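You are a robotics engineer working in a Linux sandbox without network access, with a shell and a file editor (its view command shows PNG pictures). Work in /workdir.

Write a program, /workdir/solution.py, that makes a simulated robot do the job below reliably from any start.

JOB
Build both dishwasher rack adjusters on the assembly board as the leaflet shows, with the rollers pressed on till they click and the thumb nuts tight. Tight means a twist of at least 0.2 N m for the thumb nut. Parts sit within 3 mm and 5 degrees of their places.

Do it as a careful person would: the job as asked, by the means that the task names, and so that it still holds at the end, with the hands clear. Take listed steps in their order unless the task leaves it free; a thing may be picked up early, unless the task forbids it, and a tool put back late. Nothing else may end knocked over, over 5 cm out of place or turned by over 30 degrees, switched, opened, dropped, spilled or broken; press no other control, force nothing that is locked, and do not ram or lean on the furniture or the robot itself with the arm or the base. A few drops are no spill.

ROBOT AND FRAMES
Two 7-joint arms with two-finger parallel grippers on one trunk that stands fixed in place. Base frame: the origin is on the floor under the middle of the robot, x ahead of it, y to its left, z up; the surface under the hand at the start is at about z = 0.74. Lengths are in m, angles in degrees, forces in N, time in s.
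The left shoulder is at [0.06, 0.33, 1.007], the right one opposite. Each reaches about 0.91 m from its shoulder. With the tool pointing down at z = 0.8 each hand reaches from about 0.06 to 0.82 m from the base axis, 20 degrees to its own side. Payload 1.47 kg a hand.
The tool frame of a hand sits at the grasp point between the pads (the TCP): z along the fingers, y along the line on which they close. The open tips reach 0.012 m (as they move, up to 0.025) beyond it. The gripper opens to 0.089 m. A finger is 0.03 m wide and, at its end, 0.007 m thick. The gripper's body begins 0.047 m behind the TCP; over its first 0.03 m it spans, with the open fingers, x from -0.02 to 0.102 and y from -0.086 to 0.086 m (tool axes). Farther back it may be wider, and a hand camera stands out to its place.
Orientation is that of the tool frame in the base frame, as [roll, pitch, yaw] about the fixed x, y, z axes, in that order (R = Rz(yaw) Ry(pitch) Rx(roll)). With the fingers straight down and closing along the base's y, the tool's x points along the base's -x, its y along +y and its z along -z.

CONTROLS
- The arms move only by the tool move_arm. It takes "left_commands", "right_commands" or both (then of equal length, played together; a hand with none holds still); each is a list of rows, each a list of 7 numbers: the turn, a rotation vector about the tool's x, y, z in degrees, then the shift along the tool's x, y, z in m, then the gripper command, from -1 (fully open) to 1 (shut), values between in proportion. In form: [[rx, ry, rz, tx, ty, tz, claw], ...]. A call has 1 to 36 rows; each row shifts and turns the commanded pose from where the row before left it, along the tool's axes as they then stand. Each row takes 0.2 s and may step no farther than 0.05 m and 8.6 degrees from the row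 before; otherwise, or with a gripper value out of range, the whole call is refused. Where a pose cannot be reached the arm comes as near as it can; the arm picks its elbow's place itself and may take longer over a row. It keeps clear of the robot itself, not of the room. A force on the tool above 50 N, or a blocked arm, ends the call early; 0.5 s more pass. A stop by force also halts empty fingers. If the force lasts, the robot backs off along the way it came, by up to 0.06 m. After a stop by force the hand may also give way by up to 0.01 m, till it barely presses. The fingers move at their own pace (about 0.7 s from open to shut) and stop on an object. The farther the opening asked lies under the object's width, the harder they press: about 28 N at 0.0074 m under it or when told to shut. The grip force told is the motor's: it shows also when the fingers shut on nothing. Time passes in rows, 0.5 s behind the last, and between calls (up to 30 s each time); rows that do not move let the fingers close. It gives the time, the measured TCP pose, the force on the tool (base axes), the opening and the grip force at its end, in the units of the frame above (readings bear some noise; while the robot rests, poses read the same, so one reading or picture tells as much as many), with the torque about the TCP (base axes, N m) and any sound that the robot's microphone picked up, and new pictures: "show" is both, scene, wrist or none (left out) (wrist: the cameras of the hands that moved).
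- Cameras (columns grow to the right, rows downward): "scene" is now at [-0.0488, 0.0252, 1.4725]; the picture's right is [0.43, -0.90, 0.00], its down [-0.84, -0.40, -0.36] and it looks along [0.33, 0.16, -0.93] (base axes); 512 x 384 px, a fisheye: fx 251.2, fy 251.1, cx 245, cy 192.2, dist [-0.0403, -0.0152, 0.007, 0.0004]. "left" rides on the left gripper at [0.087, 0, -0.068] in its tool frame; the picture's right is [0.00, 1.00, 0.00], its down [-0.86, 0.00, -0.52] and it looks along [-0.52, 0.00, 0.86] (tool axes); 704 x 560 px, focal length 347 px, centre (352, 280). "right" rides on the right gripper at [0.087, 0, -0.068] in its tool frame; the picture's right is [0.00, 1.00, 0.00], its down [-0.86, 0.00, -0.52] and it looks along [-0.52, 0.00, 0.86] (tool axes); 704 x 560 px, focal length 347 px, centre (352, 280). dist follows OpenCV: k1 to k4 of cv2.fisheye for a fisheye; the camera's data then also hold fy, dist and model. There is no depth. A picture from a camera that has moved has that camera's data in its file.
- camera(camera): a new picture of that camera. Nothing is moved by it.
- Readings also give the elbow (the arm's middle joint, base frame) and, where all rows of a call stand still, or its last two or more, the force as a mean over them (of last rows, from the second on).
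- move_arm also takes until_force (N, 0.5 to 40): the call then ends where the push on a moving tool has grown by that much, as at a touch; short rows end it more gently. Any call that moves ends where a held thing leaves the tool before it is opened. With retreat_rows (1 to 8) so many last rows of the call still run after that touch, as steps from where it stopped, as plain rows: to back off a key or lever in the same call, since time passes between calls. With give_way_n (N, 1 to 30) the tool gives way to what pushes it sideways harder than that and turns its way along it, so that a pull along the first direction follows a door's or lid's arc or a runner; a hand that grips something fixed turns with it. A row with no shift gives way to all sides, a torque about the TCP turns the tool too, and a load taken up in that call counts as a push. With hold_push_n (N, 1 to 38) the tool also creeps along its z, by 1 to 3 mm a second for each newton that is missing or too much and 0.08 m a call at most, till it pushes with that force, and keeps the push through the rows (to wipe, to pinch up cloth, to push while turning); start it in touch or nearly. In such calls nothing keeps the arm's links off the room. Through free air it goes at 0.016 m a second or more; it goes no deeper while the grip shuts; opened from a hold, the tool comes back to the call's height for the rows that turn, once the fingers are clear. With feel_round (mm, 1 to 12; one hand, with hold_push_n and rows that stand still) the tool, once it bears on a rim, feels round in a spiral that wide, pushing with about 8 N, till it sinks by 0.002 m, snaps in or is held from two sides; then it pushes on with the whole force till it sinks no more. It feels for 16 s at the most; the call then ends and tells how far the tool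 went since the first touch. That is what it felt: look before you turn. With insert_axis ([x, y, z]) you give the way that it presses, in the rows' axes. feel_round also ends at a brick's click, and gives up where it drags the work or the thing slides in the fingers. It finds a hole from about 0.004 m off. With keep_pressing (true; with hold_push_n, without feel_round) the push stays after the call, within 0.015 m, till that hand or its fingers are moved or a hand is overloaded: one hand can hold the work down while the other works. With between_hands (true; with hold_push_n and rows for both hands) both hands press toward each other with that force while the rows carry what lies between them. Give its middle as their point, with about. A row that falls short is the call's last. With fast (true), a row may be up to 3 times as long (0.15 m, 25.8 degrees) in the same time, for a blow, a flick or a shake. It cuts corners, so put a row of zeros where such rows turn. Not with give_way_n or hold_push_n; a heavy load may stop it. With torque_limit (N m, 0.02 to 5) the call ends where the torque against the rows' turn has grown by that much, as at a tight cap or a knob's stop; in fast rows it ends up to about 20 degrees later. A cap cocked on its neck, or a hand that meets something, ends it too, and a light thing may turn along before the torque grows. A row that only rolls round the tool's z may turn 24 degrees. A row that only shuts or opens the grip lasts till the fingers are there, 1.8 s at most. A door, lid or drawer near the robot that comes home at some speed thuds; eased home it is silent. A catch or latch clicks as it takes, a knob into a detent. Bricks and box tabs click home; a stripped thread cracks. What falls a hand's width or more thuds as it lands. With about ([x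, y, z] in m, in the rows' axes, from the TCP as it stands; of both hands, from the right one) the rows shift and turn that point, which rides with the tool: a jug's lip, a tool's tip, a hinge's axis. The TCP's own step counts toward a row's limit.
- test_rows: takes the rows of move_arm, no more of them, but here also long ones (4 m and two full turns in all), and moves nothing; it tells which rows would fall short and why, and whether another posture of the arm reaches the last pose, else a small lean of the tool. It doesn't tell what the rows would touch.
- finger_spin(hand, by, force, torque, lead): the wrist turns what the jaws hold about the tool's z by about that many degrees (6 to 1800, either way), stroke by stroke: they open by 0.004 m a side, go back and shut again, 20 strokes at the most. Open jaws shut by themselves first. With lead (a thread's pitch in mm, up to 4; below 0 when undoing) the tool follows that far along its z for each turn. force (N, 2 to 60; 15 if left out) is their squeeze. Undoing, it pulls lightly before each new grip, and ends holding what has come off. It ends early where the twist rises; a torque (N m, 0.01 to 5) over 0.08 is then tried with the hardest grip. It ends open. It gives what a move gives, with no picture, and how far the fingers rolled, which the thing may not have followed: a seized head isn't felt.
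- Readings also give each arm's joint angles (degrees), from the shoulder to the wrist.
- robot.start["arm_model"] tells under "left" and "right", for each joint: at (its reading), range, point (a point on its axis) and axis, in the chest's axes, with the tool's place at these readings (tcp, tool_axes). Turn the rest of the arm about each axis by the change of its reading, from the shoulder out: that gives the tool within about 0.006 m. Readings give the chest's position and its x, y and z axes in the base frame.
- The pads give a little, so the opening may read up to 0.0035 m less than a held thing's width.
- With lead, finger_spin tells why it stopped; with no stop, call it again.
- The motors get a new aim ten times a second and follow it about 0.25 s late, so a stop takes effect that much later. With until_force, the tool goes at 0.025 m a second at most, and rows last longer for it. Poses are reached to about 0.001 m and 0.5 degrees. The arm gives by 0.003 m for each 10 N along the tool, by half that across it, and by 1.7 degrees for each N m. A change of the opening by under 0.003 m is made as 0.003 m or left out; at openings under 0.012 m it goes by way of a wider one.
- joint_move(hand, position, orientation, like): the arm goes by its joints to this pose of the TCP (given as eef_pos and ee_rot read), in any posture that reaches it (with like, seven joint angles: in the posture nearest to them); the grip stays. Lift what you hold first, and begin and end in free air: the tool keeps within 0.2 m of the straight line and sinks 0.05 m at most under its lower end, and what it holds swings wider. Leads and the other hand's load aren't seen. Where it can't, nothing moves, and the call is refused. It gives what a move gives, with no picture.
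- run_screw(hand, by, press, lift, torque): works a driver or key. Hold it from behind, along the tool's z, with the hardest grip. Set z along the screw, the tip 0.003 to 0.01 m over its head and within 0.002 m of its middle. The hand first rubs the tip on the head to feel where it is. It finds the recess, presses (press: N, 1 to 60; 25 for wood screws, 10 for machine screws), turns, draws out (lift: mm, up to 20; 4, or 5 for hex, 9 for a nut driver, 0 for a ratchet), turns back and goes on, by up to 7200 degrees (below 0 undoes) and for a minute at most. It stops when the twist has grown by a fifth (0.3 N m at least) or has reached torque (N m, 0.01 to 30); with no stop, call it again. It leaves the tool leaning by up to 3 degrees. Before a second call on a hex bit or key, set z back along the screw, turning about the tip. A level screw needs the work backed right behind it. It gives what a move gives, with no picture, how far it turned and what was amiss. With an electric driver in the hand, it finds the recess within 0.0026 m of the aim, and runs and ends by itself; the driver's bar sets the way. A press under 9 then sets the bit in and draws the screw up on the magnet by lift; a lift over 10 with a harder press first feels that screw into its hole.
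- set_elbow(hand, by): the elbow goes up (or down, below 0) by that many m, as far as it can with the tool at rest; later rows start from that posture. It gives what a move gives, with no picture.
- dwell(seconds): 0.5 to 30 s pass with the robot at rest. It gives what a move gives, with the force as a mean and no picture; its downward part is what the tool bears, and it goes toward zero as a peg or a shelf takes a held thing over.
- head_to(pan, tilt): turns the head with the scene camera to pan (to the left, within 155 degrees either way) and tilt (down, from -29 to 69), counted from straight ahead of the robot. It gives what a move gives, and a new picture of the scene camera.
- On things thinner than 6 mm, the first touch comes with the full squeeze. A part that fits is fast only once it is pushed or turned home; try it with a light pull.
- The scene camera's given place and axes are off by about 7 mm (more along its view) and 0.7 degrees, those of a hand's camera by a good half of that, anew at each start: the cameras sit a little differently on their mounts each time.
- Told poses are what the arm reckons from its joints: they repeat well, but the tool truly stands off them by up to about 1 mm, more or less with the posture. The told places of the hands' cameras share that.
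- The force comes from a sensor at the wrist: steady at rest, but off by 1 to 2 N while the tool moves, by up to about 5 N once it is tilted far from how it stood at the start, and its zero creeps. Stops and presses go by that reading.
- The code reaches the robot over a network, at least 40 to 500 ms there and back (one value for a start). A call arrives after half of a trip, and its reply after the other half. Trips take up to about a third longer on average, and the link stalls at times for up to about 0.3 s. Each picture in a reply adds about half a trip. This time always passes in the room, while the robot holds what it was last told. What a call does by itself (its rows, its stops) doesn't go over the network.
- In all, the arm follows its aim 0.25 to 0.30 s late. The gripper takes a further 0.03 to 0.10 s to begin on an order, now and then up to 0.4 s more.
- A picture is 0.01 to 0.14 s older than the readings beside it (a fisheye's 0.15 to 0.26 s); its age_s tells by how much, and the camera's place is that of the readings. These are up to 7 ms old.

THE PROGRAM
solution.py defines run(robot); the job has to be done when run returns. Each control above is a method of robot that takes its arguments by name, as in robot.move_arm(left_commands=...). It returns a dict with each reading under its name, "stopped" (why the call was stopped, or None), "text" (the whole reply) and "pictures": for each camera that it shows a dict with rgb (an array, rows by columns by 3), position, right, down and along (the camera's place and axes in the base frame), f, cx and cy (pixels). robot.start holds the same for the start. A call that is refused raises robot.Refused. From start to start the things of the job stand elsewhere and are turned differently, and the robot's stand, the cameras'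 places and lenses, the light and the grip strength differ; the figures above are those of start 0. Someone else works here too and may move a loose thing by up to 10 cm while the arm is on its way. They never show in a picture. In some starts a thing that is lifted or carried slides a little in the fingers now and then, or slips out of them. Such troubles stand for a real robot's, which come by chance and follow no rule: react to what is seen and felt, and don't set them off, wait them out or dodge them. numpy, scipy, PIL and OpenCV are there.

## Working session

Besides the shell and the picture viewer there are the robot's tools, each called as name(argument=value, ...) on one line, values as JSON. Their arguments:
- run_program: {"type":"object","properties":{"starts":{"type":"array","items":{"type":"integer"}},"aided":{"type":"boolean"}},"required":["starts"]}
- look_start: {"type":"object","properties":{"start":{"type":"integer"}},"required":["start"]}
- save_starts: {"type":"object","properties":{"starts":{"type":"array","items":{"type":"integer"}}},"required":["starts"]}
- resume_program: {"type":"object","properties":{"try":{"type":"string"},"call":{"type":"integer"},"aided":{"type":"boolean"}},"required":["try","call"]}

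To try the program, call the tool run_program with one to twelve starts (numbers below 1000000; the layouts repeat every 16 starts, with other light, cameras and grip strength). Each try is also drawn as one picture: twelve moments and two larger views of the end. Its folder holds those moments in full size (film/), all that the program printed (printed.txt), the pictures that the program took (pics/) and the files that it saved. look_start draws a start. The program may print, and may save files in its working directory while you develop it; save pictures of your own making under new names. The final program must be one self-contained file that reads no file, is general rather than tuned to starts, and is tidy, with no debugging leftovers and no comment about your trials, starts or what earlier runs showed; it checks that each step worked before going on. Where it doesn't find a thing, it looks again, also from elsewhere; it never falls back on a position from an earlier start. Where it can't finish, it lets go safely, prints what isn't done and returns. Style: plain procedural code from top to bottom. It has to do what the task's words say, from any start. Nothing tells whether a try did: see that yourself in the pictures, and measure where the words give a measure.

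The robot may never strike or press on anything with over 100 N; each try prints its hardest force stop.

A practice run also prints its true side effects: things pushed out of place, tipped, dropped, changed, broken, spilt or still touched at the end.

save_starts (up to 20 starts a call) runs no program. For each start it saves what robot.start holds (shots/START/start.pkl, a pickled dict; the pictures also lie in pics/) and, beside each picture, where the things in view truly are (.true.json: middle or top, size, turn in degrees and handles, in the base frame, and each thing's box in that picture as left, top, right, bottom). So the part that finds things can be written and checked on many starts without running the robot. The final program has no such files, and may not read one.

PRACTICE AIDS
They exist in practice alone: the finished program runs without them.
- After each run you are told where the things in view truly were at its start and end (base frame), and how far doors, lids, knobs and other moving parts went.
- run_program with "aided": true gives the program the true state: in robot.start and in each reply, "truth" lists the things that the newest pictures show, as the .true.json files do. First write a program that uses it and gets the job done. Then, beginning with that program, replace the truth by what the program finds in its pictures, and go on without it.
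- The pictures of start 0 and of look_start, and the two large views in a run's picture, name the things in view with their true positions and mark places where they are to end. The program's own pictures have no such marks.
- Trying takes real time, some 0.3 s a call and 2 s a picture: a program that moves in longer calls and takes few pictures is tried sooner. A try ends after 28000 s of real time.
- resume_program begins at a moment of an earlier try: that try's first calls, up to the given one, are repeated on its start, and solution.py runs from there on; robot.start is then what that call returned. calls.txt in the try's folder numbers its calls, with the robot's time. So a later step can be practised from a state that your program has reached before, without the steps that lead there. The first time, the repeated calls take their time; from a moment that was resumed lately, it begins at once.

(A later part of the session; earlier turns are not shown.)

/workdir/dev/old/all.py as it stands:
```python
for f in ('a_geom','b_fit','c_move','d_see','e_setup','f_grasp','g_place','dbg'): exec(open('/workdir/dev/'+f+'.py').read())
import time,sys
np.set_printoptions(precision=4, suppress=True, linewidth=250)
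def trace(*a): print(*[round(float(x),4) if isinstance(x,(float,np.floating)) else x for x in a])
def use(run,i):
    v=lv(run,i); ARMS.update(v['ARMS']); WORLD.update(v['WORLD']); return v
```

```bash
cd /workdir/dev; cat g_place.py trace.py xdrop.py all.py show.py
```

```text
# ---------------------------------------------------------------- putting a part in its place

def seat_at(x, y, z):
    return flat(x * MM, y * MM, z * MM)


SEATS = {"carrier": [seat_at(0, 0, 0)], "roller": [seat_at(*at, 6) for at in AXLES], "slider": [seat_at(-12, 15, 5)],
         "spring": [seat_at(*SPRING_POST, 5)], "pawl": [seat_at(*PAWL_PIN, 5)], "button": [seat_at(*SPRING_POST, 16)],
         "cover": [seat_at(-16.05, 0, 20)], "nut": [seat_at(*at, 24) for at in STUDS]}


def outline_of(hand):
    """The pose of this hand's carrier if it lies exactly in its printed outline."""
    return ARMS[hand]["board"] @ seat_at(0, STATIONS[hand], 0)


def note_board(hand, board):
    change = levelled(board, ARMS[hand]["board"]) @ inverse(ARMS[hand]["board"])
    for arm in ARMS.values():
        arm["board"], arm["station"] = change @ arm["board"], change @ arm["station"]


def find_station(view, hand, extra=()):
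    """Follows the board and this hand's carrier in the picture; returns the station as seen there, or None."""
    arm = ARMS[hand]
    board, support = arm["board"], 0.0
    for spread, reach in (((4, 4, 0.1, 0.02, 0.02, 1.5), 12), ((1, 1, 0.3, 0.05, 0.05, 0.4), 4)):
        change = board @ inverse(arm["board"])
        others = [(shape, change @ pose) for shape, pose in shapes_of(standing(hand)[1:])] + list(extra)
        board, support = fit([view], SHAPES["board"], board, spread, others, reach)
    trace("  board", support, (board[:3, 3] - arm["board"][:3, 3]) / MM, yaw_of(board) - yaw_of(arm["board"]))
    if support < 0.45:
        return None
    note_board(hand, board)
    if not arm["built"]:
        return board @ seat_at(0, STATIONS[hand], 0)
    pins = carry(outline_of(hand), (0.053, 0, 0))
    guesses = [arm["station"]] + [turned(outline_of(hand), UP * yaw, pins) for yaw in (0, -1.5, 1.5)]
    assembly = joined([(SHAPES[kind], seat[:3, 3]) for kind, seat in arm["built"]])
    station, support = best_fit([view], assembly, guesses, (0.7, 0.7, 0.3, 0.05, 0.05, 0.7), extra, pivot=pins)
    others = shapes_of((kind, station @ seat) for kind, seat in arm["built"][1:]) + list(extra)
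    carrier, borne_out = fit([view], SHAPES["carrier"], station, (0.4, 0.4, 0.2, 0.03, 0.03, 0.2), others, 2.5)
    trace("  station", support, borne_out, (carrier[:3, 3] - station[:3, 3]) / MM, (station[:3, 3] - arm["station"][:3, 3]) / MM, yaw_of(carrier) - yaw_of(outline_of(hand)))
    if support < 0.45:
        return None
    station = carrier if borne_out > 0.5 else station
    arm["station"] = levelled(station, arm["station"])
    return station


def regain_station(robot, hand):
    """Looks for the station from above, wherever the board has got to."""
    views = []
    for y in (0.0, 0.1, -0.08):
        views.append(look_at(robot, hand, carry(ARMS[hand]["board"], (0, y * SIDE[hand], 0)), 0.27))
        if find_station(views[-1], hand) is not None:
            return
        board = find_slab(views, "board", ARMS[hand]["board"][2, 3], (-0.5, 0.5))[0]
        board, support = fit(views, SHAPES["board"], board, (6, 6, 0.1, 0.02, 0.02, 2), reach=16)
        if support > 0.35:
            note_board(hand, board)
    raise RuntimeError("the %s carrier is not to be seen on the board" % hand)


def in_hand(view, kind, plan):
    """The pose of the held part in the picture, and whether it has slid since it was gripped."""
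    shape, guess = SHAPES[kind], view["tool"] @ plan["grip"]
    pinch = carry(guess, np.array([*GRIPS[kind]["at"], plan["low"] + 4]) * MM)
    spin = 0.01 if kind in ROUND else 2 if kind == "carrier" else 0.3
    options = {"axes": flat(0, 0, 0, yaw_of_tool(view["tool"])), "pivot": pinch}
    held, support = fit([view], shape, guess, (0.5, 0.3, 0.15, 0.3, 0.5, spin), **options)
    moved = np.linalg.norm(carry(held @ inverse(guess), pinch) - pinch)
    trace("  held", kind, plan["support"], support, moved / MM, turn_of(held @ inverse(guess)))
    if (plan["support"] < 0.6 or support > 0.68 * plan["support"]) and moved < 0.8 * MM and lean_of(held) < 2:
        return held if support > 0.5 else guess, False
    guesses = [raised(turned(guess, angle * view["tool"][:3, 1], pinch), -slide)
               for angle in (0, -12, 12, -28, 28) for slide in (0, 0.004)]
    slid, better = best_fit([view], shape, guesses, (2, 0.3, 2, 0.5, 5, spin), **options)
    trace("## slid", better, (slid[:3, 3] - guess[:3, 3]) / MM, turn_of(slid @ inverse(guess)))
    return slid if better > support + 0.15 else held, True


def work_in(robot, hand, goal, slack, overrun):
    """Lowers the held part till the tool is within slack of the goal, feeling round lightly wherever it catches."""
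    radius, lowest = 1.0 * MM, np.inf
    while radius < 3 * MM and not empty(hand):
        height = lower(robot, hand, raised(goal, -overrun)) - overrun
        if height < slack:
            return True
        radius = 1.0 * MM if height < lowest - 2 * MM else radius + 0.45 * MM
        lowest = min(lowest, height)
        middle = aim_for(hand, raised(goal, height - 2 * MM))
        move(robot, hand, circles(middle, [radius] * 8) + [middle], still=1)
    return False


def bring(robot, hand, kind, plan, seat, wary):
    """Carries the held part to its seat, works it in and lets go; else lays it down. Tells whether it went in."""
    arm, grip, station = ARMS[hand], plan["grip"], ARMS[hand]["station"]
    entry, drop = GRIPS[kind]["entry"] * MM, GRIPS[kind]["drop"] * MM
    haul(robot, hand, kind, grip, raised(plan["place"], entry + 0.008 - drop))
    for _ in range(2):
        if empty(hand):
            break
        view = look(robot, hand)
        held, slid = in_hand(view, kind, plan)
        station = find_station(view, hand, [(SHAPES[kind], held)])
        if wary and (slid or station is None):
            grip = inverse(view["tool"]) @ held
            break
        goal = (arm["station"] if station is None else station) @ seat
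        turn = 0.0 if kind in ROUND else wrap(yaw_of(goal) - yaw_of(held))
        tool = shifted(turned(view["tool"], UP * turn, held[:3, 3]), goal[:3, 3] - held[:3, 3])
        steer(robot, hand, raised(tool, entry + 2.5 * MM))
        if work_in(robot, hand, raised(tool, drop), 2 * MM, 0 if drop else MM):
            trace("down", kind, (arm["pose"][:3, 3] - tool[:3, 3]) / MM, arm["force"])
            arm["last"] = goal
            set_opening(robot, hand, plan["free"])
            return True
        move(robot, hand, [aim_for(hand, raised(tool, entry + 0.008))], step=0.005, still=2)
    trace("## not in", kind, arm["opening"], station is None)
    if empty(hand):
        arm["last"] = arm["pose"] @ grip
        let_go(robot, hand, plan["free"])
    else:
        lay_down(robot, hand, kind, grip)
    if station is None:
        regain_station(robot, hand)
    return False


def sits(views, hand, kind, seat):
    """Whether the pictures show the part in its seat."""
    shape, place = SHAPES[kind], ARMS[hand]["station"] @ seat
    others = shapes_of(standing(hand)[1:])
    seen, support = fit(views, shape, place, (1, 1, 2, 1, 1, 0.01 if kind in ROUND else 2), others)
    covered = [colour_mask(view, COLOURS[kind])[silhouette(view, [(shape, seen)]) > finger_mask(view, 3)] for view in views]
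    error = inverse(place) @ seen
    trace("placed", kind, support, np.concatenate(covered).mean(), error[:3, 3] / MM, turn_of(error))
    return (support > (0.3 if kind == "button" else 0.5) and np.concatenate(covered).mean() > 0.4
            and np.linalg.norm(error[:3, 3]) < 2.5 * MM and np.linalg.norm(turn_of(error)) < 4.5)


def check_seat(robot, hand, kind, seat):
    """Looks whether the part sits in its seat, from further sides if the first picture doesn't show that."""
    move(robot, hand, [], opening=0.06, still=3)
    place = ARMS[hand]["station"] @ seat
    view = look(robot, hand)
    find_station(view, hand, [(SHAPES[kind], place)])
    if sits([view], hand, kind, seat):
        return True
    views = [look_at(robot, hand, place[:3, 3], 0.16, yaw, tilt) for yaw, tilt in ((0, 40), (70, 5), (-70, 5))]
    return sits(views, hand, kind, seat)


def press_roller(robot, hand, seat):
    """Presses on the roller with the shut finger tips; tells whether it snapped onto its axle."""
    arm = ARMS[hand]
    top = carry(arm["station"] @ seat, UP * SHAPES["roller"]["height"])
    turn = frame((0, 0, 0), turn_of(arm["pose"]))
    touch = shifted(turn, top - carry(turn, (-0.0155 if lean_of(turn) < 177.5 else 0, 0, tip_depth(0))))
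    move(robot, hand, [aim_for(hand, raised(touch, 0.008))], opening=0.0, still=4)
    for force in (22, 34):
        if "snap" not in WORLD["heard"]:
            lower(robot, hand, raised(touch, -0.03), force, 0.0015)
    trace("pressed", WORLD["heard"], (arm["pose"][:3, 3] - touch[:3, 3]) / MM, arm["force"])
    move(robot, hand, [raised(touch, 0.03)], step=0.01)
    return "snap" in WORLD["heard"]


# ---------------------------------------------------------------- screwing a nut down

PITCH = 1.0 * MM
THREAD = 6 * MM
TIGHT = 0.2
NUT_FREE = 0.034


def nut_hold(nut, yaw, tilt):
    return pinch_pose(carry(nut, 0.0145 * UP), GRIPS["nut"]["width"] * MM, yaw, tilt, rise=5 * MM)


def stroke_range(hand, nut):
    """A tilt at which the hand can swing far round the nut, and the yaws at which a stroke begins and ends."""
    choices = []
    for tilt in range(0, 36, 5):
        yaws = [yaw for yaw in range(-90, 91, 5) if spare_reach(hand, nut_hold(nut, yaw, tilt)) > 0.01]
        if yaws:
            choices.append((yaws[-1] - yaws[0] - 3 * tilt, tilt, yaws[-1], yaws[0]))
    return max(choices)[1:]


def swing(robot, hand, nut, tilt, yaw, shift=(0, 0, 0), opening=None, **options):
    """Turns the hand round the nut's axis to this yaw, adding the shift on the way; the fingers move first."""
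    arm = ARMS[hand]
    start, turn = yaw_of_tool(arm["aim"]), 24 if options.get("fast") else 8
    poses = [aim_for(hand, shifted(nut_hold(nut, start + share * (yaw - start), tilt), share * np.array(shift)))
             for share in np.linspace(0, 1, int(1.2 * abs(yaw - start) / turn) + 2)[1:]]
    return move(robot, hand, [arm["aim"]] * (opening is not None) + poses, opening, turn=turn, still=2, **options)


def twist_on(hand, nut):
    """The twist that the nut takes from the hand."""
    arm = ARMS[hand]
    return (arm["moment"] + np.cross(arm["pose"][:3, 3] - nut[:3, 3], arm["force"]))[2]


def tighten(robot, hand, nut, tilt, first, last):
    """Twists the snug nut in small steps till it is well tight or the pads slip; returns the greatest twist."""
    swing(robot, hand, nut, tilt, first)
    idle, twists = twist_on(hand, nut), [0.0]
    set_opening(robot, hand, 0.0)
    for yaw in range(first - 4, last - 1, -4):
        swing(robot, hand, nut, tilt, yaw)
        twists.append(twist_on(hand, nut) - idle)
        if twists[-1] > 1.5 * TIGHT or max(twists) > max(1.2 * TIGHT, 1.2 * twists[-1]):
            break
    trace("twists", idle, np.array(twists), ARMS[hand]["grip"], ARMS[hand]["force"])
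    return max(twists)


def screw_down(robot, hand, seat):
    """Runs the nut down its stud stroke by stroke and tightens it; tells whether there was a nut to turn."""
    arm = ARMS[hand]
    nut = raised(arm["station"] @ seat, THREAD)
    tilt, first, last = stroke_range(hand, nut)
    middle = (first + last) // 2
    trace("strokes", tilt, first, last)
    move(robot, hand, [nut_hold(nut, yaw_of_tool(arm["aim"]), tilt)], opening=NUT_FREE)
    turns, snug, twists, bias = 0.0, False, [], -MM * UP
    for count in range(90):
        start = min(first, middle + 24) if snug else first
        swing(robot, hand, nut, tilt, start, opening=NUT_FREE, fast=True)
        if snug or count % (4 if tilt < 10 else 2) == 0:
            note_offset(hand, 0.5)
            find_station(look(robot, hand), hand, [(SHAPES["nut"], nut)])
        nut = raised(arm["station"] @ seat, max(THREAD - turns * PITCH, 0))
        if snug:
            twists.append(tighten(robot, hand, nut, tilt, start, max(last, middle - 24)))
            snug = twists[-1] > 0.5 * TIGHT
        else:
            snug = bool(swing(robot, hand, nut, tilt, last, bias, 0.0, fast=True, torque_limit=0.15)["stopped"])
            if not snug:
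                bias[:2] += 0.6 * (nut_hold(nut, last, tilt) - arm["pose"])[:2, 3]
        turns += (start - yaw_of_tool(arm["pose"])) / 360
        trace("  stroke", turns, snug, arm["force"], twist_on(hand, nut), arm["opening"], (arm["pose"][:3, 3] - nut_hold(nut, yaw_of_tool(arm["pose"]), tilt)[:3, 3]) / MM, arm["joints"])
        if empty(hand):
            return False
        if max(twists, default=0) > (1.2 if len(twists) < 4 else 1.05) * TIGHT:
            set_opening(robot, hand, NUT_FREE)
            return True
        if turns > 15 or len(twists) > 8:
            break
    raise RuntimeError("a nut of the %s adjuster doesn't get tight" % hand)


def square_up(robot, hand, seat):
    """Tightening turns the carrier as far as its pins let it; this draws it back into its outline by a nut."""
    arm = ARMS[hand]
    for _ in range(3):
        swing(robot, hand, arm["station"] @ seat, 10, 0)
        note_offset(hand, 0.5)
        find_station(look(robot, hand), hand)
        nut, goal = arm["station"] @ seat, outline_of(hand) @ seat
        trace("square", (goal[:3, 3] - nut[:3, 3]) / MM)
        if apart(nut, goal) < 1.2 * MM:
            return
        move(robot, hand, [aim_for(hand, nut_hold(nut, 0, 10))], still=1)
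        set_opening(robot, hand, 0.0)
        move(robot, hand, [aim_for(hand, nut_hold(goal, 0, 10))], step=MM, still=2)
        steer(robot, hand, nut_hold(goal, 0, 10))
        set_opening(robot, hand, NUT_FREE)
        arm["station"] = outline_of(hand)


import pickle as _pk, base64 as _b64, traceback as _tb, sys as _sys
np.set_printoptions(precision=4, suppress=True, linewidth=250)
_look, _run = look, run
_N = {'pic': 0, 'time': 0.0, 'call': 0}
_LOG = open('trace.txt', 'w')
def _fmt(x):
    if isinstance(x, (float, np.floating)): return '%.4g' % x
    if isinstance(x, np.ndarray): return '[' + ' '.join(('%.4f' if np.abs(x).max() < 1.0 and np.abs(x).max() > 0.5 and abs(x[-1]) > 0.7 else '%.2f') % v for v in x.ravel()) + ']'
    return str(x)
def trace(*a):
    print('%.0fs c%d p%d' % (_N['time'], _N['call'], _N['pic']), *[_fmt(x) for x in a], file=_LOG, flush=True)
def sounds(reply):
    return [l for l in reply['text'].split('\n') if l.startswith('heard')]
def checkpoint(robot, name):
    trace('=== ' + name)
    loc = {}
    _pk.dump((ARMS, WORLD, _N, loc), open('c%04d.pkl' % _N['call'], 'wb'))
def look(robot, hand, *a, **k):
    v = _look(robot, hand, *a, **k)
    _N['pic'] += 1
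    d = {k: v[k] for k in ('f', 'centre', 'told', 'camera', 'tool')}
    d['opening'] = ARMS[hand]['opening']; d['time'] = _N['time']
    d['jpg'] = cv2.imencode('.jpg', v['rgb'][:, :, ::-1], [cv2.IMWRITE_JPEG_QUALITY, 95, cv2.IMWRITE_JPEG_SAMPLING_FACTOR, cv2.IMWRITE_JPEG_SAMPLING_FACTOR_444])[1]
    d['ARMS'] = ARMS; d['WORLD'] = WORLD
    _pk.dump(d, open('v%03d.pkl' % _N['pic'], 'wb'))
    return v
class _Proxy:
    def __init__(self, robot):
        self._r = robot; self.start = robot.start; self.Refused = robot.Refused; self._t = open('replies.txt', 'w')
    def __getattr__(self, name):
        def call(**k):
            _N['call'] += 1
            r = getattr(self._r, name)(**k)
            _N['time'] = r.get('time_s', _N['time'])
            print('## c%d' % _N['call'], name, {a: (len(b) if 'commands' in a else b) for a, b in k.items()}, '\n' + r['text'], file=self._t, flush=True)
            if name != 'camera' and (sounds(r) or (r.get('stopped') and 'until_force' not in k)): trace('!!', name, r.get('stopped'), sounds(r))
            return r
        return call
def run(robot):
    robot = _Proxy(robot)
    try:
        if _STATE:
            a, w, n, loc = _pk.loads(_b64.b64decode(_STATE))
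            ARMS.update(a); WORLD.update(w); _N.update(n); WORLD.setdefault('heard', '')
            for arm in ARMS.values():
                if np.shape(arm.get('offset')) != (4, 4): arm['offset'] = np.eye(4)
            resumed(robot, loc)
        else:
            _run(robot)
    except Exception:
        trace(_tb.format_exc()); print(_tb.format_exc()[-600:])
def remaining():
    return [(h, k, s) for h, k, s in steps() if not any(k == o and np.allclose(s, p) for o, p in ARMS[h]["built"])]
def resumed(robot, loc):
    work(robot, remaining())
    for hand in HANDS: withdraw(robot, hand)
    trace("=== done")
_STATE = None
def work(robot, to_do):
    seed = int(robot.start['pictures']['left']['rgb'].astype(int).sum()); rng = np.random.default_rng(seed)
    kinds = list(rng.permutation(['slider', 'pawl', 'nut', 'button', 'spring', 'roller']))[:5] + [str(rng.choice(['cover', 'carrier']))]
    hand = str(rng.choice(HANDS))
    for n, kind in enumerate(kinds):
        kind = str(kind)
        if n == 3:
            withdraw(robot, hand); hand = 'left' if hand == 'right' else 'right'
        arm = ARMS[hand]; seat = SEATS[kind][0]
        checkpoint(robot, 'drop %s %s' % (hand, kind))
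        try:
            plan = fetch(robot, hand, kind, seat)
            if plan is None:
                trace('## no plan')
                restock(robot, hand, kind, seat)
                continue
            start = arm['aim']; goal = raised(plan['place'], 0.02)
            path = between(start, goal, 0.02, 8)
            k = int(len(path) * rng.uniform(0, 0.9) ** 2)
            up = raised(path[k], WORLD['desk'] + 0.042 - plan['part'][2, 3] + start[2, 3] - path[k][2, 3] + (0.012 if kind in('slider','cover','carrier') else 0.005))
            haul(robot, hand, kind, plan['grip'], up)
            tilt = rng.choice([0, 25, 45]) if kind not in ('cover', 'carrier') else 0
            move(robot, hand, [raised(turned(arm['aim'], tilt * arm['aim'][:3, 1], arm['aim'][:3, 3]), tilt * 0.0003)], still=1)
            ahead = (goal[:3, 3] - start[:3, 3]) * (1, 1, 0); ahead *= 0.06 / np.linalg.norm(ahead)
            move(robot, hand, [raised(shifted(arm['aim'], ahead), 0.02)], opening=arm['opening'] + 0.02, step=0.025, still=2)
            arm['last'] = arm['pose'] @ plan['grip']
            trace('## dropped', kind, tilt, arm['last'][:3, 3])
            restock(robot, hand, kind, seat)
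            trace('## result', kind, 'MISSING' if missing(hand, kind) else 'ok')
        except RuntimeError as e:
            trace('## result', kind, 'ERROR', e)
        while missing(hand, kind): arm['needed'].remove(kind)
for f in ('a_geom','b_fit','c_move','d_see','e_setup','f_grasp','f2_stray','g_place','dbg'): exec(open('/workdir/dev/'+f+'.py').read())
import time,sys
np.set_printoptions(precision=4, suppress=True, linewidth=250)
def trace(*a): print(*[round(float(x),4) if isinstance(x,(float,np.floating)) else x for x in a])
def use(run,i):
    v=lv(run,i); ARMS.update(v['ARMS']); WORLD.update(v['WORLD']); return v
exec(open('/workdir/dev/all.py').read())
# show.py run zoom n1 n2 ...
run,zoom=sys.argv[1],float(sys.argv[2]); ims=[]
for i in sys.argv[3:]:
    v=lv(run,int(i)); im=v['rgb'][:,:,::-1].copy()
    if zoom>1:
        c=project(v,carry(v['tool'],(0,0,0.032))); k=zoom*500/560
        im=cv2.warpAffine(im,np.array([[k,0,250-k*c[0]],[0,k,250-k*c[1]]]),(500,500),flags=cv2.INTER_CUBIC)
    else: im=cv2.resize(im,(587,467),interpolation=cv2.INTER_AREA)
    cv2.putText(im,i,(5,20),0,.7,(255,0,255),2); ims.append(im)
sheet(ims,min(3,len(ims)) if len(ims)!=4 else 2,'/tmp/s.png')
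```

```bash
cd /workdir/runs; for s in 1 6 9; do echo "== $s"; grep -E "===|## |examined|pinch |release|!!|Error|Refused|File" 023_start$s/trace.txt | cut -c1-190 | head -75; done
```

```text
== 1
107s c52 p18 === drop left pawl
125s c64 p20 ## dropped pawl 0 [0.7484 0.0581 0.8071]
144s c75 p24 examined pawl 3 1.727 [0.7913 0.1579 0.7532] [0.7931 0.1675 0.7446] 1.502 92.1
144s c75 p24 pinch pawl 4.029 20 2.093 0.03981 [0.7873 0.1595 0.7738]
162s c81 p24 release pawl 0.9219 18.76 18.76 -60 [-60.00 -50.00 7.12]
199s c100 p28 examined pawl 3 1.681 [0.6403 0.1718 0.7532] [0.6503 0.1747 0.7446] 0.5667 30.06
199s c100 p28 ## result pawl ok
199s c100 p28 === drop left slider
226s c113 p30 ## dropped slider 25 [0.7405 0.2193 0.8266]
245s c124 p34 examined slider 3 1.763 [0.7479 0.2710 0.7512] [0.7453 0.2638 0.7555] 89.35 177.8
245s c124 p34 pinch slider 2.267 0 -92.12 0.0887 [0.7453 0.2645 0.7680]
263s c130 p34 release slider 20.27 90.55 70 -6.594e-15 [-10.00 60.00 10.31]
303s c150 p38 examined slider 3 1.642 [0.6725 0.2822 0.7452] [0.6645 0.2808 0.7535] 89.59 -96.91
303s c150 p38 pinch slider 3.64 8.538e-07 -3.187 0.08675 [0.6779 0.2800 0.7678]
322s c156 p38 release slider 2.913 -90.21 0.2726 -105 [30.00 70.00 10.17]
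362s c175 p42 examined slider 3 0.8793 [0.7242 0.2930 0.7622] [0.7301 0.2846 0.7511] 89.41 -14.9
387s c184 p45 examined slider 2 1.76 [0.7329 0.2925 0.7472] [0.7340 0.2981 0.7516] 91.37 165.3
387s c184 p45 pinch slider 0.5798 8.538e-07 75.06 0.0887 [0.7338 0.2974 0.7620]
407s c190 p45 release slider 47.75 88.53 70 -6.594e-15 [-20.00 -60.00 10.69]
447s c210 p49 examined slider 3 1.788 [0.6819 0.1594 0.7462] [0.6824 0.1590 0.7581] 178.7 78.57
447s c210 p49 ## result slider ok
447s c210 p49 === drop left button
478s c224 p51 ## dropped button 25 [0.7118 -0.0477 0.8205]
498s c235 p55 examined button 3 1.355 [0.6989 0.0118 0.7632] [0.6985 0.0117 0.7591] 1.777 5.579
498s c235 p55 ## result button ok
506s c236 p55 === drop right roller
527s c249 p57 ## dropped roller 45 [0.7123 -0.2531 0.8295]
548s c260 p61 examined roller 3 1.823 [0.7650 -0.3058 0.7552] [0.7654 -0.3060 0.7605] 179.9 87.8
548s c260 p61 ## result roller ok
548s c260 p61 === drop right spring
575s c273 p63 ## dropped spring 45 [0.7174 -0.3671 0.8322]
594s c284 p67 examined spring 3 0.493 [0.6551 -0.4891 0.7672] [0.6524 -0.4836 0.7615] 166.5 61.59
616s c293 p70 examined spring 2 0.5596 [0.6880 -0.5637 0.7662] [0.6823 -0.5626 0.7624] 96.6 -1.747
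637s c302 p73 examined spring 3 -0.8818 [0.7787 -0.1472 0.7662] [0.7762 -0.1454 0.7713] 168.1 0.4353
679s c323 p81 examined spring 2 nan [0.4907 -0.3123 0.7452] [0.4903 -0.3124 0.7392] 3.296 0.01937
694s c330 p84 examined spring 2 0.1639 [0.6603 -0.6163 0.7642] [0.6570 -0.6147 0.7586] 74.41 -28.46
775s c369 p98 examined spring 2 0.9873 [0.6973 0.0108 0.7732] [0.6975 0.0116 0.7769] 162.4 85.01
821s c391 p106 examined spring 3 0.4597 [0.7133 -0.6284 0.8032] [0.6966 -0.6125 0.7724] 71.84 -36.31
847s c402 p110 examined spring 3 -0.974 [0.7787 -0.0350 0.7672] [0.7753 -0.0365 0.7725] 160.9 0.8419
869s c411 p113 examined spring 3 -1.041 [0.7782 0.0088 0.7682] [0.7826 0.0045 0.7684] 109.7 160.1
949s c448 p128 ## result spring MISSING
949s c448 p128 === drop right carrier
972s c460 p130 ## dropped carrier 0 [0.7253 -0.1678 0.8138]
992s c471 p134 examined carrier 2 1.791 [0.7583 -0.2310 0.7452] [0.7396 -0.2310 0.7652] 5.823 1.157
992s c471 p134 pinch carrier 0.5492 10 1.037 0.02586 [0.7673 -0.2458 0.8027]
1019s c477 p134 release carrier 1.814 7.228 7.228 -8.828e-16 [70.00 -0.00 10.31]
1060s c496 p138 examined carrier 3 1.733 [0.7743 -0.4018 0.7452] [0.7585 -0.4020 0.7438] 0.2032 0.5503
1060s c496 p138 ## result carrier ok
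1084s c497 p138 === done
== 6
94s c52 p18 === drop left roller
113s c64 p20 ## dropped roller 45 [0.7365 0.1863 0.8322]
131s c75 p24 examined roller 3 1.323 [0.6903 0.1908 0.7594] [0.6918 0.1822 0.7546] 84.76 125.3
131s c75 p24 pinch roller 2.732 0 94.09 0.03605 [0.6908 0.1955 0.7821]
149s c81 p24 release roller 6.393 84.96 70 -6.594e-15 [-70.00 80.00 10.82]
190s c101 p28 examined roller 3 1.923 [0.5990 0.4110 0.7544] [0.5992 0.4112 0.7602] 179.9 131.8
190s c101 p28 ## result roller ok
190s c101 p28 === drop left button
213s c114 p30 ## dropped button 0 [0.6386 0.1696 0.8077]
230s c125 p34 examined button 3 1.591 [0.6269 0.2271 0.7494] [0.6273 0.2281 0.7434] 3.173 178.3
230s c125 p34 ## result button ok
230s c125 p34 === drop left spring
255s c138 p36 ## dropped spring 45 [0.6816 0.1326 0.8317]
275s c149 p40 examined spring 3 1.13 [0.6411 0.1958 0.7464] [0.6433 0.1952 0.7400] 10.41 -162.7
275s c149 p40 ## result spring ok
282s c150 p40 === drop right slider
298s c162 p42 ## dropped slider 0 [0.6880 -0.1377 0.8136]
316s c173 p46 examined slider 3 1.768 [0.6930 -0.2269 0.7524] [0.6916 -0.2337 0.7558] 90.46 179.3
316s c173 p46 pinch slider 0.8398 8.538e-07 -90.69 0.0887 [0.6916 -0.2332 0.7621]
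333s c179 p46 release slider 24.31 89.54 70 -6.594e-15 [-10.00 60.00 12.06]
373s c201 p51 examined slider 2 1.131 [0.6421 -0.2216 0.7474] [0.6356 -0.2312 0.7512] 89.2 -82.55
373s c201 p51 pinch slider 5.587 30 7.546 0.08202 [0.6426 -0.2303 0.7736]
390s c207 p51 release slider 2.923 -60.5 30.24 105 [30.00 70.00 8.01]
431s c230 p57 examined slider 2 1.593 [0.6961 -0.2257 0.7454] [0.6922 -0.2178 0.7511] 88.9 -164.9
431s c230 p57 pinch slider 0.5809 0 -75.11 0.0887 [0.6956 -0.2307 0.7621]
447s c237 p57 release slider 47.66 88.7 70 -6.594e-15 [-20.00 -50.00 10.55]
485s c257 p61 examined slider 3 1.645 [0.6086 -0.3488 0.7494] [0.6077 -0.3485 0.7462] 3.164 96.04
485s c257 p61 pinch slider 3.723 0 -83.98 0.0327 [0.6099 -0.3487 0.7704]
502s c263 p61 release slider 2.132 182.8 70 -6.594e-15 [-70.00 -40.00 37.80]
542s c283 p65 examined slider 3 1.694 [0.6144 -0.3404 0.7484] [0.6132 -0.3412 0.7438] 1.608 173.2
542s c283 p65 pinch slider 0.9656 0 -96.83 0.0887 [0.6131 -0.3428 0.7621]
555s c289 p65 ## stopped Traceback (most recent call last):
  File "solution.py", line 1623, in run
  File "solution.py", line 1719, in work
  File "solution.py", line 1231, in restock
  File "solution.py", line 1205, in relay
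  File "solution.py", line 965, in close_on
  File "solution.py", line 942, in lower
  File "solution.py", line 422, in move
  File "solution.py", line 1666, in call
Refused: row 1 steps farther than a row can; nothing moved
558s c290 p65 === done
== 9
100s c52 p18 === drop left pawl
117s c64 p20 ## dropped pawl 0 [0.7123 0.1605 0.8075]
135s c75 p24 examined pawl 3 1.608 [0.7794 0.2319 0.7532] [0.7747 0.2221 0.7581] 178 -50.26
135s c75 p24 pinch pawl 5.35 20 50.41 0.03068 [0.7754 0.2308 0.7742]
153s c81 p24 release pawl 1.227 198.5 19.67 -60 [-70.00 -50.00 7.34]
191s c100 p28 examined pawl 3 1.598 [0.5941 0.2723 0.7522] [0.5883 0.2810 0.7573] 179 56.61
191s c100 p28 pinch pawl 0.4262 8.538e-07 20.66 0.03581 [0.5972 0.2759 0.7702]
208s c106 p28 release pawl 6.822 179.2 70 -6.594e-15 [70.00 -70.00 11.63]
248s c126 p32 examined pawl 3 1.663 [0.7309 0.2565 0.7532] [0.7227 0.2652 0.7511] 90.28 105.8
248s c126 p32 pinch pawl 0.01834 8.538e-07 7.63 0.04137 [0.7372 0.2583 0.7701]
266s c132 p32 release pawl 8.464 90.28 70 -6.594e-15 [60.00 -70.00 9.89]
304s c152 p36 examined pawl 3 1.589 [0.7079 0.2494 0.7532] [0.7163 0.2554 0.7438] 0.8106 50.12
304s c152 p36 ## result pawl ok
304s c152 p36 === drop left spring
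329s c165 p38 ## dropped spring 0 [0.6580 0.1432 0.8063]
347s c176 p42 examined spring 3 1.198 [0.6614 0.1863 0.7472] [0.6611 0.1805 0.7452] 87.47 56.93
347s c176 p42 pinch spring 8.225 30 87.44 0.01749 [0.6612 0.1822 0.7746]
364s c182 p42 release spring 0.12 117.8 29.79 -3.486e-15 [-70.00 -50.00 5.93]
370s c184 p42 !! move_arm stopped in row 12 (left hand): the held thing left the tool; the commanded pose is now the measured one []
392s c197 p46 examined spring 3 0.4927 [0.6207 0.2378 0.7712] [0.6160 0.2451 0.7490] 16.37 -82.57
470s c237 p60 examined spring 2 1.015 [0.7988 0.2966 0.7452] [0.7929 0.2961 0.7509] 84.95 6.224
470s c237 p60 pinch spring 6.794 20 -0.09338 0.01753 [0.7978 0.2961 0.7809]
505s c256 p64 examined spring 3 0.4468 [0.7880 0.2895 0.7972] [0.7833 0.2889 0.7909] 79.21 171.1
545s c276 p71 examined spring 3 0.195 [0.6196 0.2403 0.7672] [0.6171 0.2409 0.7651] 161.1 173.9
566s c284 p74 examined spring 2 0.1079 [0.6402 0.5076 0.7452] [0.6428 0.5049 0.7401] 14.29 3.232
588s c295 p78 examined spring 3 -1.656 [0.7428 0.1136 0.7662] [0.7389 0.1074 0.7653] 81.39 37.43
609s c304 p81 examined spring 3 -1.299 [0.7431 0.0695 0.7662] [0.7506 0.0685 0.7642] 91.33 -155.8
668s c338 p94 examined spring 3 0.5789 [0.6244 0.5703 0.7592] [0.6290 0.5684 0.7581] 112 -177.7
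711s c361 p103 examined spring 3 0.4339 [0.5896 0.5525 0.7592] [0.5927 0.5528 0.7545] 133.2 -167.6
796s c406 p122 ## result spring MISSING
796s c406 p122 === drop left slider
808s c414 p123 ## no plan
828s c426 p127 examined slider 3 1.399 [0.6937 0.4005 0.7542] [0.6950 0.4017 0.7439] 0.3037 -0.1132
838s c427 p127 === drop right nut
856s c439 p129 ## dropped nut 25 [0.6779 -0.1957 0.8192]
874s c450 p133 examined nut 3 1.35 [0.5693 -0.2409 0.7592] [0.5666 -0.2560 0.7571] 88 69.21
874s c450 p133 pinch nut 3.717 0 79.15 0.03941 [0.5719 -0.2284 0.7868]
911s c468 p137 examined nut 3 1.374 [0.5848 -0.2437 0.7582] [0.5820 -0.2586 0.7573] 88.16 63.74
911s c468 p137 pinch nut 3.672 0 79.11 0.0396 [0.5873 -0.2310 0.7868]
949s c486 p141 examined nut 3 1.466 [0.5939 -0.2454 0.7582] [0.5911 -0.2606 0.7572] 88.46 67.47
949s c486 p141 pinch nut 3.788 0 79.35 0.03936 [0.5963 -0.2329 0.7868]
987s c504 p145 examined nut 3 1.32 [0.5868 -0.2439 0.7582] [0.5838 -0.2590 0.7574] 88.1 65.21
987s c504 p145 pinch nut 3.617 0 79.32 0.03952 [0.5890 -0.2314 0.7870]
1026s c522 p149 examined nut 3 1.209 [0.5816 -0.2420 0.7592] [0.5787 -0.2581 0.7571] 88.3 67.24
1026s c522 p149 pinch nut 3.554 0 -10.57 0.01575 [0.5831 -0.2391 0.7767]
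1059s c540 p153 examined nut 3 1.247 [0.5817 -0.2418 0.7602] [0.5788 -0.2581 0.7574] 88.19 64.6
1059s c540 p153 pinch nut 3.59 0 -10.79 0.0158 [0.5831 -0.2391 0.7769]
1093s c558 p157 examined nut 3 1.37 [0.5816 -0.2430 0.7582] [0.5789 -0.2580 0.7574] 88.37 75.33
1093s c558 p157 pinch nut 3.579 0 -10.6 0.01573 [0.5831 -0.2390 0.7768]
1129s c577 p161 examined nut 3 1.479 [0.5817 -0.2430 0.7582] [0.5788 -0.2581 0.7574] 88.26 71.06
1129s c577 p161 pinch nut 3.633 0 78.77 0.03957 [0.5843 -0.2305 0.7869]
1168s c596 p165 examined nut 3 1.286 [0.5913 -0.2447 0.7572] [0.5883 -0.2598 0.7571] 88.35 90.63
1168s c596 p165 pinch nut 3.779 0 79.03 0.03933 [0.5936 -0.2322 0.7868]
1206s c614 p169 examined nut 3 1.488 [0.5846 -0.2434 0.7582] [0.5820 -0.2585 0.7573] 88.44 72.21
1206s c614 p169 pinch nut 3.702 0 78.83 0.03963 [0.5874 -0.2308 0.7868]
1225s c621 p169 ## result nut MISSING
1225s c621 p169 === drop right button
1246s c634 p171 ## dropped button 45 [0.6728 -0.1124 0.8318]
1264s c645 p175 examined button 2 -0.8907 [0.6310 -0.2151 0.7462] [0.6349 -0.2088 0.7531] 82.82 -110.5
1304s c670 p185 examined button 3 nan [0.6324 -0.1775 0.7832] [0.6326 -0.1779 0.7751] 4.81 0.02689
1321s c678 p188 examined button 2 nan [0.5567 -0.2199 0.7652] [0.5570 -0.2200 0.7571] 2.354 -0.006935
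1338s c686 p191 examined button 3 0.173 [0.5255 -0.2246 0.8092] [0.4840 -0.2062 0.8013] 99.43 10.6
1373s c706 p199 examined button 2 -1.028 [0.6312 -0.2160 0.7452] [0.6245 -0.2221 0.7540] 100.3 10.58
1389s c714 p202 examined button 2 0.05549 [0.5851 -0.2429 0.7452] [0.6009 -0.2481 0.7563] 76.94 -116.4
1408s c724 p206 examined button 2 0.6356 [0.5715 -0.2242 0.7592] [0.5756 -0.2202 0.7561] 83.64 -152.7
1425s c732 p209 examined button 3 nan [0.5272 -0.2938 0.7452] [0.5271 -0.2942 0.7457] 1.355 0.001972
1489s c764 p221 examined button 3 0.3446 [0.7177 -0.2815 0.7832] [0.6833 -0.2795 0.7521] 55.67 172
1510s c773 p224 examined button 2 -0.2014 [0.7696 -0.2890 0.7542] [0.7660 -0.2957 0.7548] 104.1 32.97
1576s c808 p239 ## result button MISSING
1576s c808 p239 === drop right cover
1589s c816 p240 ## no plan
1606s c827 p244 examined cover 3 1.787 [0.5854 -0.2854 0.7452] [0.5834 -0.2859 0.7444] 0.1794 -0.7063
1614s c828 p244 === done
```

```bash
cd /workdir/runs; for s in 10 12 15; do echo "== $s"; grep -E "===|## |examined|pinch |release|!!|Error|Refused" 023_start$s/trace.txt | cut -c1-150 | head -60; done; tail -30 023_start6/replies.txt | cut -c1-250 | head -40; sed -n '/c283 p65/,$p' 023_start6/trace.txt | grep -v candidate | head -12 | cut -c1-200
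```

```text
== 10
95s c52 p18 === drop right slider
112s c64 p20 ## dropped slider 0 [0.6786 0.1155 0.8160]
154s c90 p30 examined slider 2 0.5085 [0.7050 0.0533 0.7470] [0.6906 0.0456 0.7688] 90.37 15.58
162s c92 p30 !! move_arm stopped in row 10 (left hand): the force on the tool passed its limit at 55 N (the readings are from after the stop) (hand on
224s c126 p46 ## result slider MISSING
224s c126 p46 === drop right nut
243s c138 p48 ## dropped nut 0 [0.6050 -0.1717 0.8093]
259s c149 p52 examined nut 3 1.697 [0.5791 -0.2267 0.7640] [0.5790 -0.2267 0.7440] 0.2978 147.8
259s c149 p52 ## result nut ok
259s c149 p52 === drop right spring
281s c161 p54 ## dropped spring 45 [0.6806 -0.1291 0.8386]
297s c172 p58 examined spring 3 1.136 [0.6170 -0.2372 0.7580] [0.6156 -0.2389 0.7659] 158.1 66.76
297s c172 p58 pinch spring 3.96 0 -45 0.02852 [0.6224 -0.2427 0.7835]
308s c178 p58 ## stopped Traceback (most recent call last):
Refused: row 1 steps farther than a row can; nothing moved
310s c179 p58 === done
== 12
108s c54 p18 === drop left slider
128s c66 p20 ## dropped slider 45 [0.7131 0.2790 0.8405]
148s c77 p24 examined slider 3 1.763 [0.7628 0.3833 0.7536] [0.7635 0.3842 0.7479] 6.46 -32.57
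148s c77 p24 pinch slider 2.751 10 -32.74 0.02936 [0.7587 0.3841 0.7808]
167s c83 p24 release slider 0.6674 4.474 4.474 -5.473e-16 [30.00 70.00 7.70]
204s c102 p28 examined slider 3 1.713 [0.6998 0.4064 0.7486] [0.6994 0.4073 0.7438] 0.5361 -0.2632
204s c102 p28 ## result slider ok
204s c102 p28 === drop left roller
235s c115 p30 ## dropped roller 0 [0.7433 0.1446 0.8078]
257s c126 p34 examined roller 3 1.897 [0.7312 0.2007 0.7516] [0.7314 0.2008 0.7565] 179.5 57.61
257s c126 p34 ## result roller ok
257s c126 p34 === drop left button
283s c139 p36 ## dropped button 0 [0.6395 0.1580 0.8079]
304s c150 p40 examined button 3 1.293 [0.6273 0.2352 0.7496] [0.6286 0.2291 0.7549] 100.3 73.76
304s c150 p40 pinch button 0.8263 0 90.07 0.02988 [0.6286 0.2408 0.7706]
324s c156 p40 release button 8.852 100.3 70 -6.594e-15 [-60.00 80.00 13.13]
369s c176 p44 examined button 3 1.201 [0.5998 0.4158 0.7456] [0.6006 0.4166 0.7435] 2.043 -10.8
369s c176 p44 ## result button ok
378s c177 p44 === drop right nut
398s c189 p46 ## dropped nut 45 [0.6329 -0.3151 0.8336]
419s c200 p50 examined nut 3 1.434 [0.7637 -0.3900 0.7596] [0.7738 -0.3790 0.7571] 88.67 -130.1
419s c200 p50 pinch nut 4.343 0 -131.8 0.03179 [0.7550 -0.4000 0.7825]
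437s c206 p50 release nut 1.67 88.37 70 -6.594e-15 [-80.00 -50.00 17.54]
444s c209 p50 !! move_arm stopped in row 1 (right hand): the held thing left the tool; the commanded pose is now the measured one []
467s c221 p54 examined nut 3 1.256 [0.5757 -0.3169 0.7586] [0.5764 -0.3017 0.7580] 94.59 -68.28
467s c221 p54 pinch nut 1.338 0 -92.46 0.03579 [0.5752 -0.3291 0.7764]
484s c227 p54 release nut 1.697 94.69 70 -6.594e-15 [-80.00 -50.00 17.72]
529s c247 p58 examined nut 3 1.713 [0.5777 -0.3495 0.7636] [0.5777 -0.3495 0.7433] 0.3765 16.04
529s c247 p58 ## result nut ok
529s c247 p58 === drop right spring
557s c260 p60 ## dropped spring 25 [0.6671 -0.0938 0.8182]
577s c271 p64 examined spring 3 1.439 [0.6767 -0.1658 0.7476] [0.6767 -0.1713 0.7460] 88.26 34.74
577s c271 p64 pinch spring 7.926 30 -92.92 0.0255 [0.6772 -0.1615 0.7769]
616s c290 p68 examined spring 3 1.31 [0.6757 -0.1665 0.7486] [0.6765 -0.1720 0.7466] 86.16 101.6
616s c290 p68 pinch spring 8.581 30 85.29 0.01753 [0.6766 -0.1703 0.7772]
659s c309 p72 examined spring 3 1.292 [0.6763 -0.1656 0.7486] [0.6765 -0.1716 0.7460] 90.63 72.99
659s c309 p72 pinch spring 9.945 30 -98.82 0.02148 [0.6780 -0.1619 0.7749]
676s c316 p72 !! move_arm stopped in row 1 (right hand): the held thing left the tool; the commanded pose is now the measured one []
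701s c329 p76 examined spring 3 1.37 [0.6773 -0.1656 0.7486] [0.6770 -0.1712 0.7466] 86.48 79.52
701s c329 p76 pinch spring 8.028 30 -94.07 0.01753 [0.6777 -0.1614 0.7772]
741s c348 p80 examined spring 3 1.272 [0.6855 -0.1663 0.7486] [0.6865 -0.1606 0.7470] 91.71 -60.42
741s c348 p80 pinch spring 8.6 30 86.81 0.02541 [0.6859 -0.1703 0.7773]
785s c367 p84 examined spring 3 1.292 [0.6876 -0.1618 0.7486] [0.6870 -0.1673 0.7458] 86.54 65.51
785s c367 p84 pinch spring 19.34 0 -107.9 0.02152 [0.6863 -0.1693 0.7665]
825s c386 p88 examined spring 3 1.303 [0.6877 -0.1616 0.7486] [0.6909 -0.1564 0.7478] 94.79 -109.3
825s c386 p88 pinch spring 19.43 8.538e-07 -108 0.0216 [0.6867 -0.1693 0.7670]
864s c405 p92 examined spring 3 1.351 [0.6875 -0.1619 0.7486] [0.6866 -0.1673 0.7457] 87.6 88.88
864s c405 p92 pinch spring 19.82 0 -106.9 0.02552 [0.6860 -0.1695 0.7665]
903s c424 p96 examined spring 3 1.247 [0.6877 -0.1617 0.7486] [0.6875 -0.1676 0.7465] 87.72 40.21
903s c424 p96 pinch spring 20.03 0 -106.6 0.0254 [0.6868 -0.1698 0.7667]
942s c443 p100 examined spring 3 1.344 [0.6876 -0.1617 0.7486] [0.6863 -0.1672 0.7460] 86.83 60.96
942s c443 p100 pinch spring 19.43 0 -108.3 0.0214 [0.6856 -0.1693 0.7665]
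958s c451 p100 ## result spring MISSING
958s c451 p100 === drop right cover
980s c464 p102 ## dropped cover 0 [0.6270 -0.1787 0.8133]
1001s c475 p106 examined cover 3 1.822 [0.6049 -0.2354 0.7486] [0.6026 -0.2356 0.7646] 179.8 -74.88
1001s c475 p106 pinch cover 17.56 0 88.6 0.07683 [0.6031 -0.2130 0.7756]
1022s c482 p106 release cover 1.406 180.1 70 -6.594e-15 [-30.00 -0.00 30.28]
1064s c502 p110 examined cover 3 1.663 [0.6439 -0.3000 0.7456] [0.6429 -0.3004 0.7473] 4.679 -91.24
1064s c502 p110 pinch cover 4.118 0 -1.234 0.0768 [0.6642 -0.3008 0.7732]
== 15
94s c52 p18 === drop left nut
111s c64 p20 ## dropped nut 45 [0.7392 0.1566 0.8326]
129s c75 p24 examined nut 3 1.456 [0.6934 0.1965 0.7715] [0.7075 0.1968 0.7723] 88.27 -160.9
129s c75 p24 pinch nut 3.128 0 2.703 0.03966 [0.6967 0.1963 0.7878]
146s c82 p24 release nut 2.459 -88.17 0.1075 -105 [-80.00 -50.00 12.85]
182s c101 p28 examined nut 3 1.56 [0.5898 0.3449 0.7575] [0.5859 0.3304 0.7574] 88.27 106.9
182s c101 p28 pinch nut 1.01 0 75.21 0.03947 [0.5930 0.3576 0.7770]
200s c107 p28 release nut 1.758 88.17 70 -6.594e-15 [-80.00 -50.00 17.50]
242s c127 p32 examined nut 3 1.85 [0.5841 0.3447 0.7635] [0.5843 0.3445 0.7436] 0.9024 174.9
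242s c127 p32 ## result nut ok
242s c127 p32 === drop left button
266s c141 p34 ## dropped button 0 [0.6373 0.2341 0.8083]
283s c152 p38 examined button 3 1.051 [0.6316 0.2559 0.7455] [0.6318 0.2556 0.7400] 2.399 -126.9
283s c152 p38 ## result button ok
283s c152 p38 === drop left roller
306s c165 p40 ## dropped roller 0 [0.6523 0.4021 0.8076]
326s c176 p44 examined roller 3 1.915 [0.6261 0.4556 0.7545] [0.6262 0.4554 0.7613] 179.7 160.1
326s c176 p44 ## result roller ok
333s c177 p44 === drop right slider
349s c189 p46 ## dropped slider 0 [0.6917 -0.0750 0.8155]
366s c200 p50 examined slider 3 1.734 [0.6968 -0.1374 0.7505] [0.6960 -0.1367 0.7442] 0.6833 -4.625
366s c200 p50 ## result slider ok
366s c200 p50 === drop right pawl
392s c213 p52 ## dropped pawl 25 [0.7398 -0.2386 0.8200]
410s c224 p56 examined pawl 3 1.71 [0.7830 -0.3375 0.7545] [0.7734 -0.3418 0.7474] 31.51 -163.7
410s c224 p56 pinch pawl 4.871 10 15.33 0.04204 [0.7785 -0.3411 0.7826]
447s c243 p60 examined pawl 3 1.611 [0.7852 -0.3157 0.7525] [0.7793 -0.3244 0.7435] 1.951 -112
447s c243 p60 pinch pawl 4.988 30 67.96 0.03874 [0.7853 -0.3228 0.7748]
466s c249 p60 release pawl 3.192 29.44 29.44 90 [-70.00 -50.00 7.25]
500s c268 p64 examined pawl 3 1.619 [0.6039 -0.2790 0.7525] [0.6050 -0.2889 0.7446] 1.032 -70.76
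500s c268 p64 ## result pawl ok
500s c268 p64 === drop right cover
524s c281 p66 ## dropped cover 0 [0.6246 -0.1274 0.8136]
541s c292 p70 examined cover 3 1.814 [0.6016 -0.1892 0.7455] [0.6022 -0.1900 0.7534] 9.61 -15.89
541s c292 p70 pinch cover 1.586 10 -15.94 0.01773 [0.6048 -0.1751 0.7882]
558s c298 p70 release cover 0.9039 19.59 19.59 -2.353e-15 [-80.00 20.00 4.37]
593s c317 p74 examined cover 3 1.743 [0.5937 -0.2138 0.7455] [0.5926 -0.2141 0.7448] 0.1559 -0.225
593s c317 p74 ## result cover ok
602s c318 p74 === done
right_elbow: [0.326, -0.2001, 1.0409]
right hand out of reach, approached as far as the arm can: row 12 (row 12: joint 6, 7 at its end (1 is at the shoulder); short by 0.003 m and 2.0 degrees)
right joints allow a turn about the tool's z of: [0.0, -350.0]
chest position: [-0.0, -0.0001, 1.007]
chest axes: [[1.0, 0.0, 0.0], [0.0, 1.0, 0.0], [0.0, 0.0, 1.0]]
head pan, tilt: [9.1, 59.1]
## c290 move_arm {'right_commands': 10} 
time_s: 557.5
left_eef_pos: [0.5799, 0.3002, 0.9301]
left_ee_rot: [-179.9, -10.0, 0.1]
left_ft_force: [-0.1, 0.9, 0.3]
left_mean force: [0.0, 0.88, 0.33]
left_moment: [-0.17, 0.0, -0.02]
left_grip_width: 0.0888
left_grasp_force: 0.0
left_joint angles: [78.8, 28.6, -83.2, 118.0, 36.5, 53.1, -21.9]
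left_elbow: [0.139, 0.1972, 1.261]
right_eef_pos: [0.5794, -0.3009, 0.9295]
right_ee_rot: [-179.8, -10.0, 0.3]
right_ft_force: [0.2, -1.0, 0.2]
right_mean force: [0.13, -0.86, 0.19]
right_moment: [0.15, 0.03, 0.01]
right_grip_width: 0.0888
right_grasp_force: 0.1
right_joint angles: [-136.5, -62.7, 92.3, 82.7, -110.9, -83.7, 140.4]
right_elbow: [0.2861, -0.188, 1.1392]
right joints allow a turn about the tool's z of: [30.0, -350.0]
chest position: [-0.0, -0.0001, 1.007]
chest axes: [[1.0, 0.0, 0.0], [0.0, 1.0, 0.0], [0.0, 0.0, 1.0]]
head pan, tilt: [9.1, 59.1]
542s c283 p65 examined slider 3 1.694 [0.6144 -0.3404 0.7484] [0.6132 -0.3412 0.7438] 1.608 173.2
542s c283 p65 pinch slider 0.9656 0 -96.83 0.0887 [0.6131 -0.3428 0.7621]
551s c286 p65   steer [11.46 -12.74 -94.62] [5.17 2.60 -62.79]
552s c287 p65   steer [12.56 -12.14 -93.62] [5.17 2.60 -62.79]
555s c289 p65 ## stopped Traceback (most recent call last):
  File "solution.py", line 1623, in run
    work(robot, to_do)
    ~~~~^^^^^^^^^^^^^^
  File "solution.py", line 1719, in work
    restock(robot, hand, kind, seat)
    ~~~~~~~^^^^^^^^^^^^^^^^^^^^^^^^^
  File "solution.py", line 1231, in restock
```

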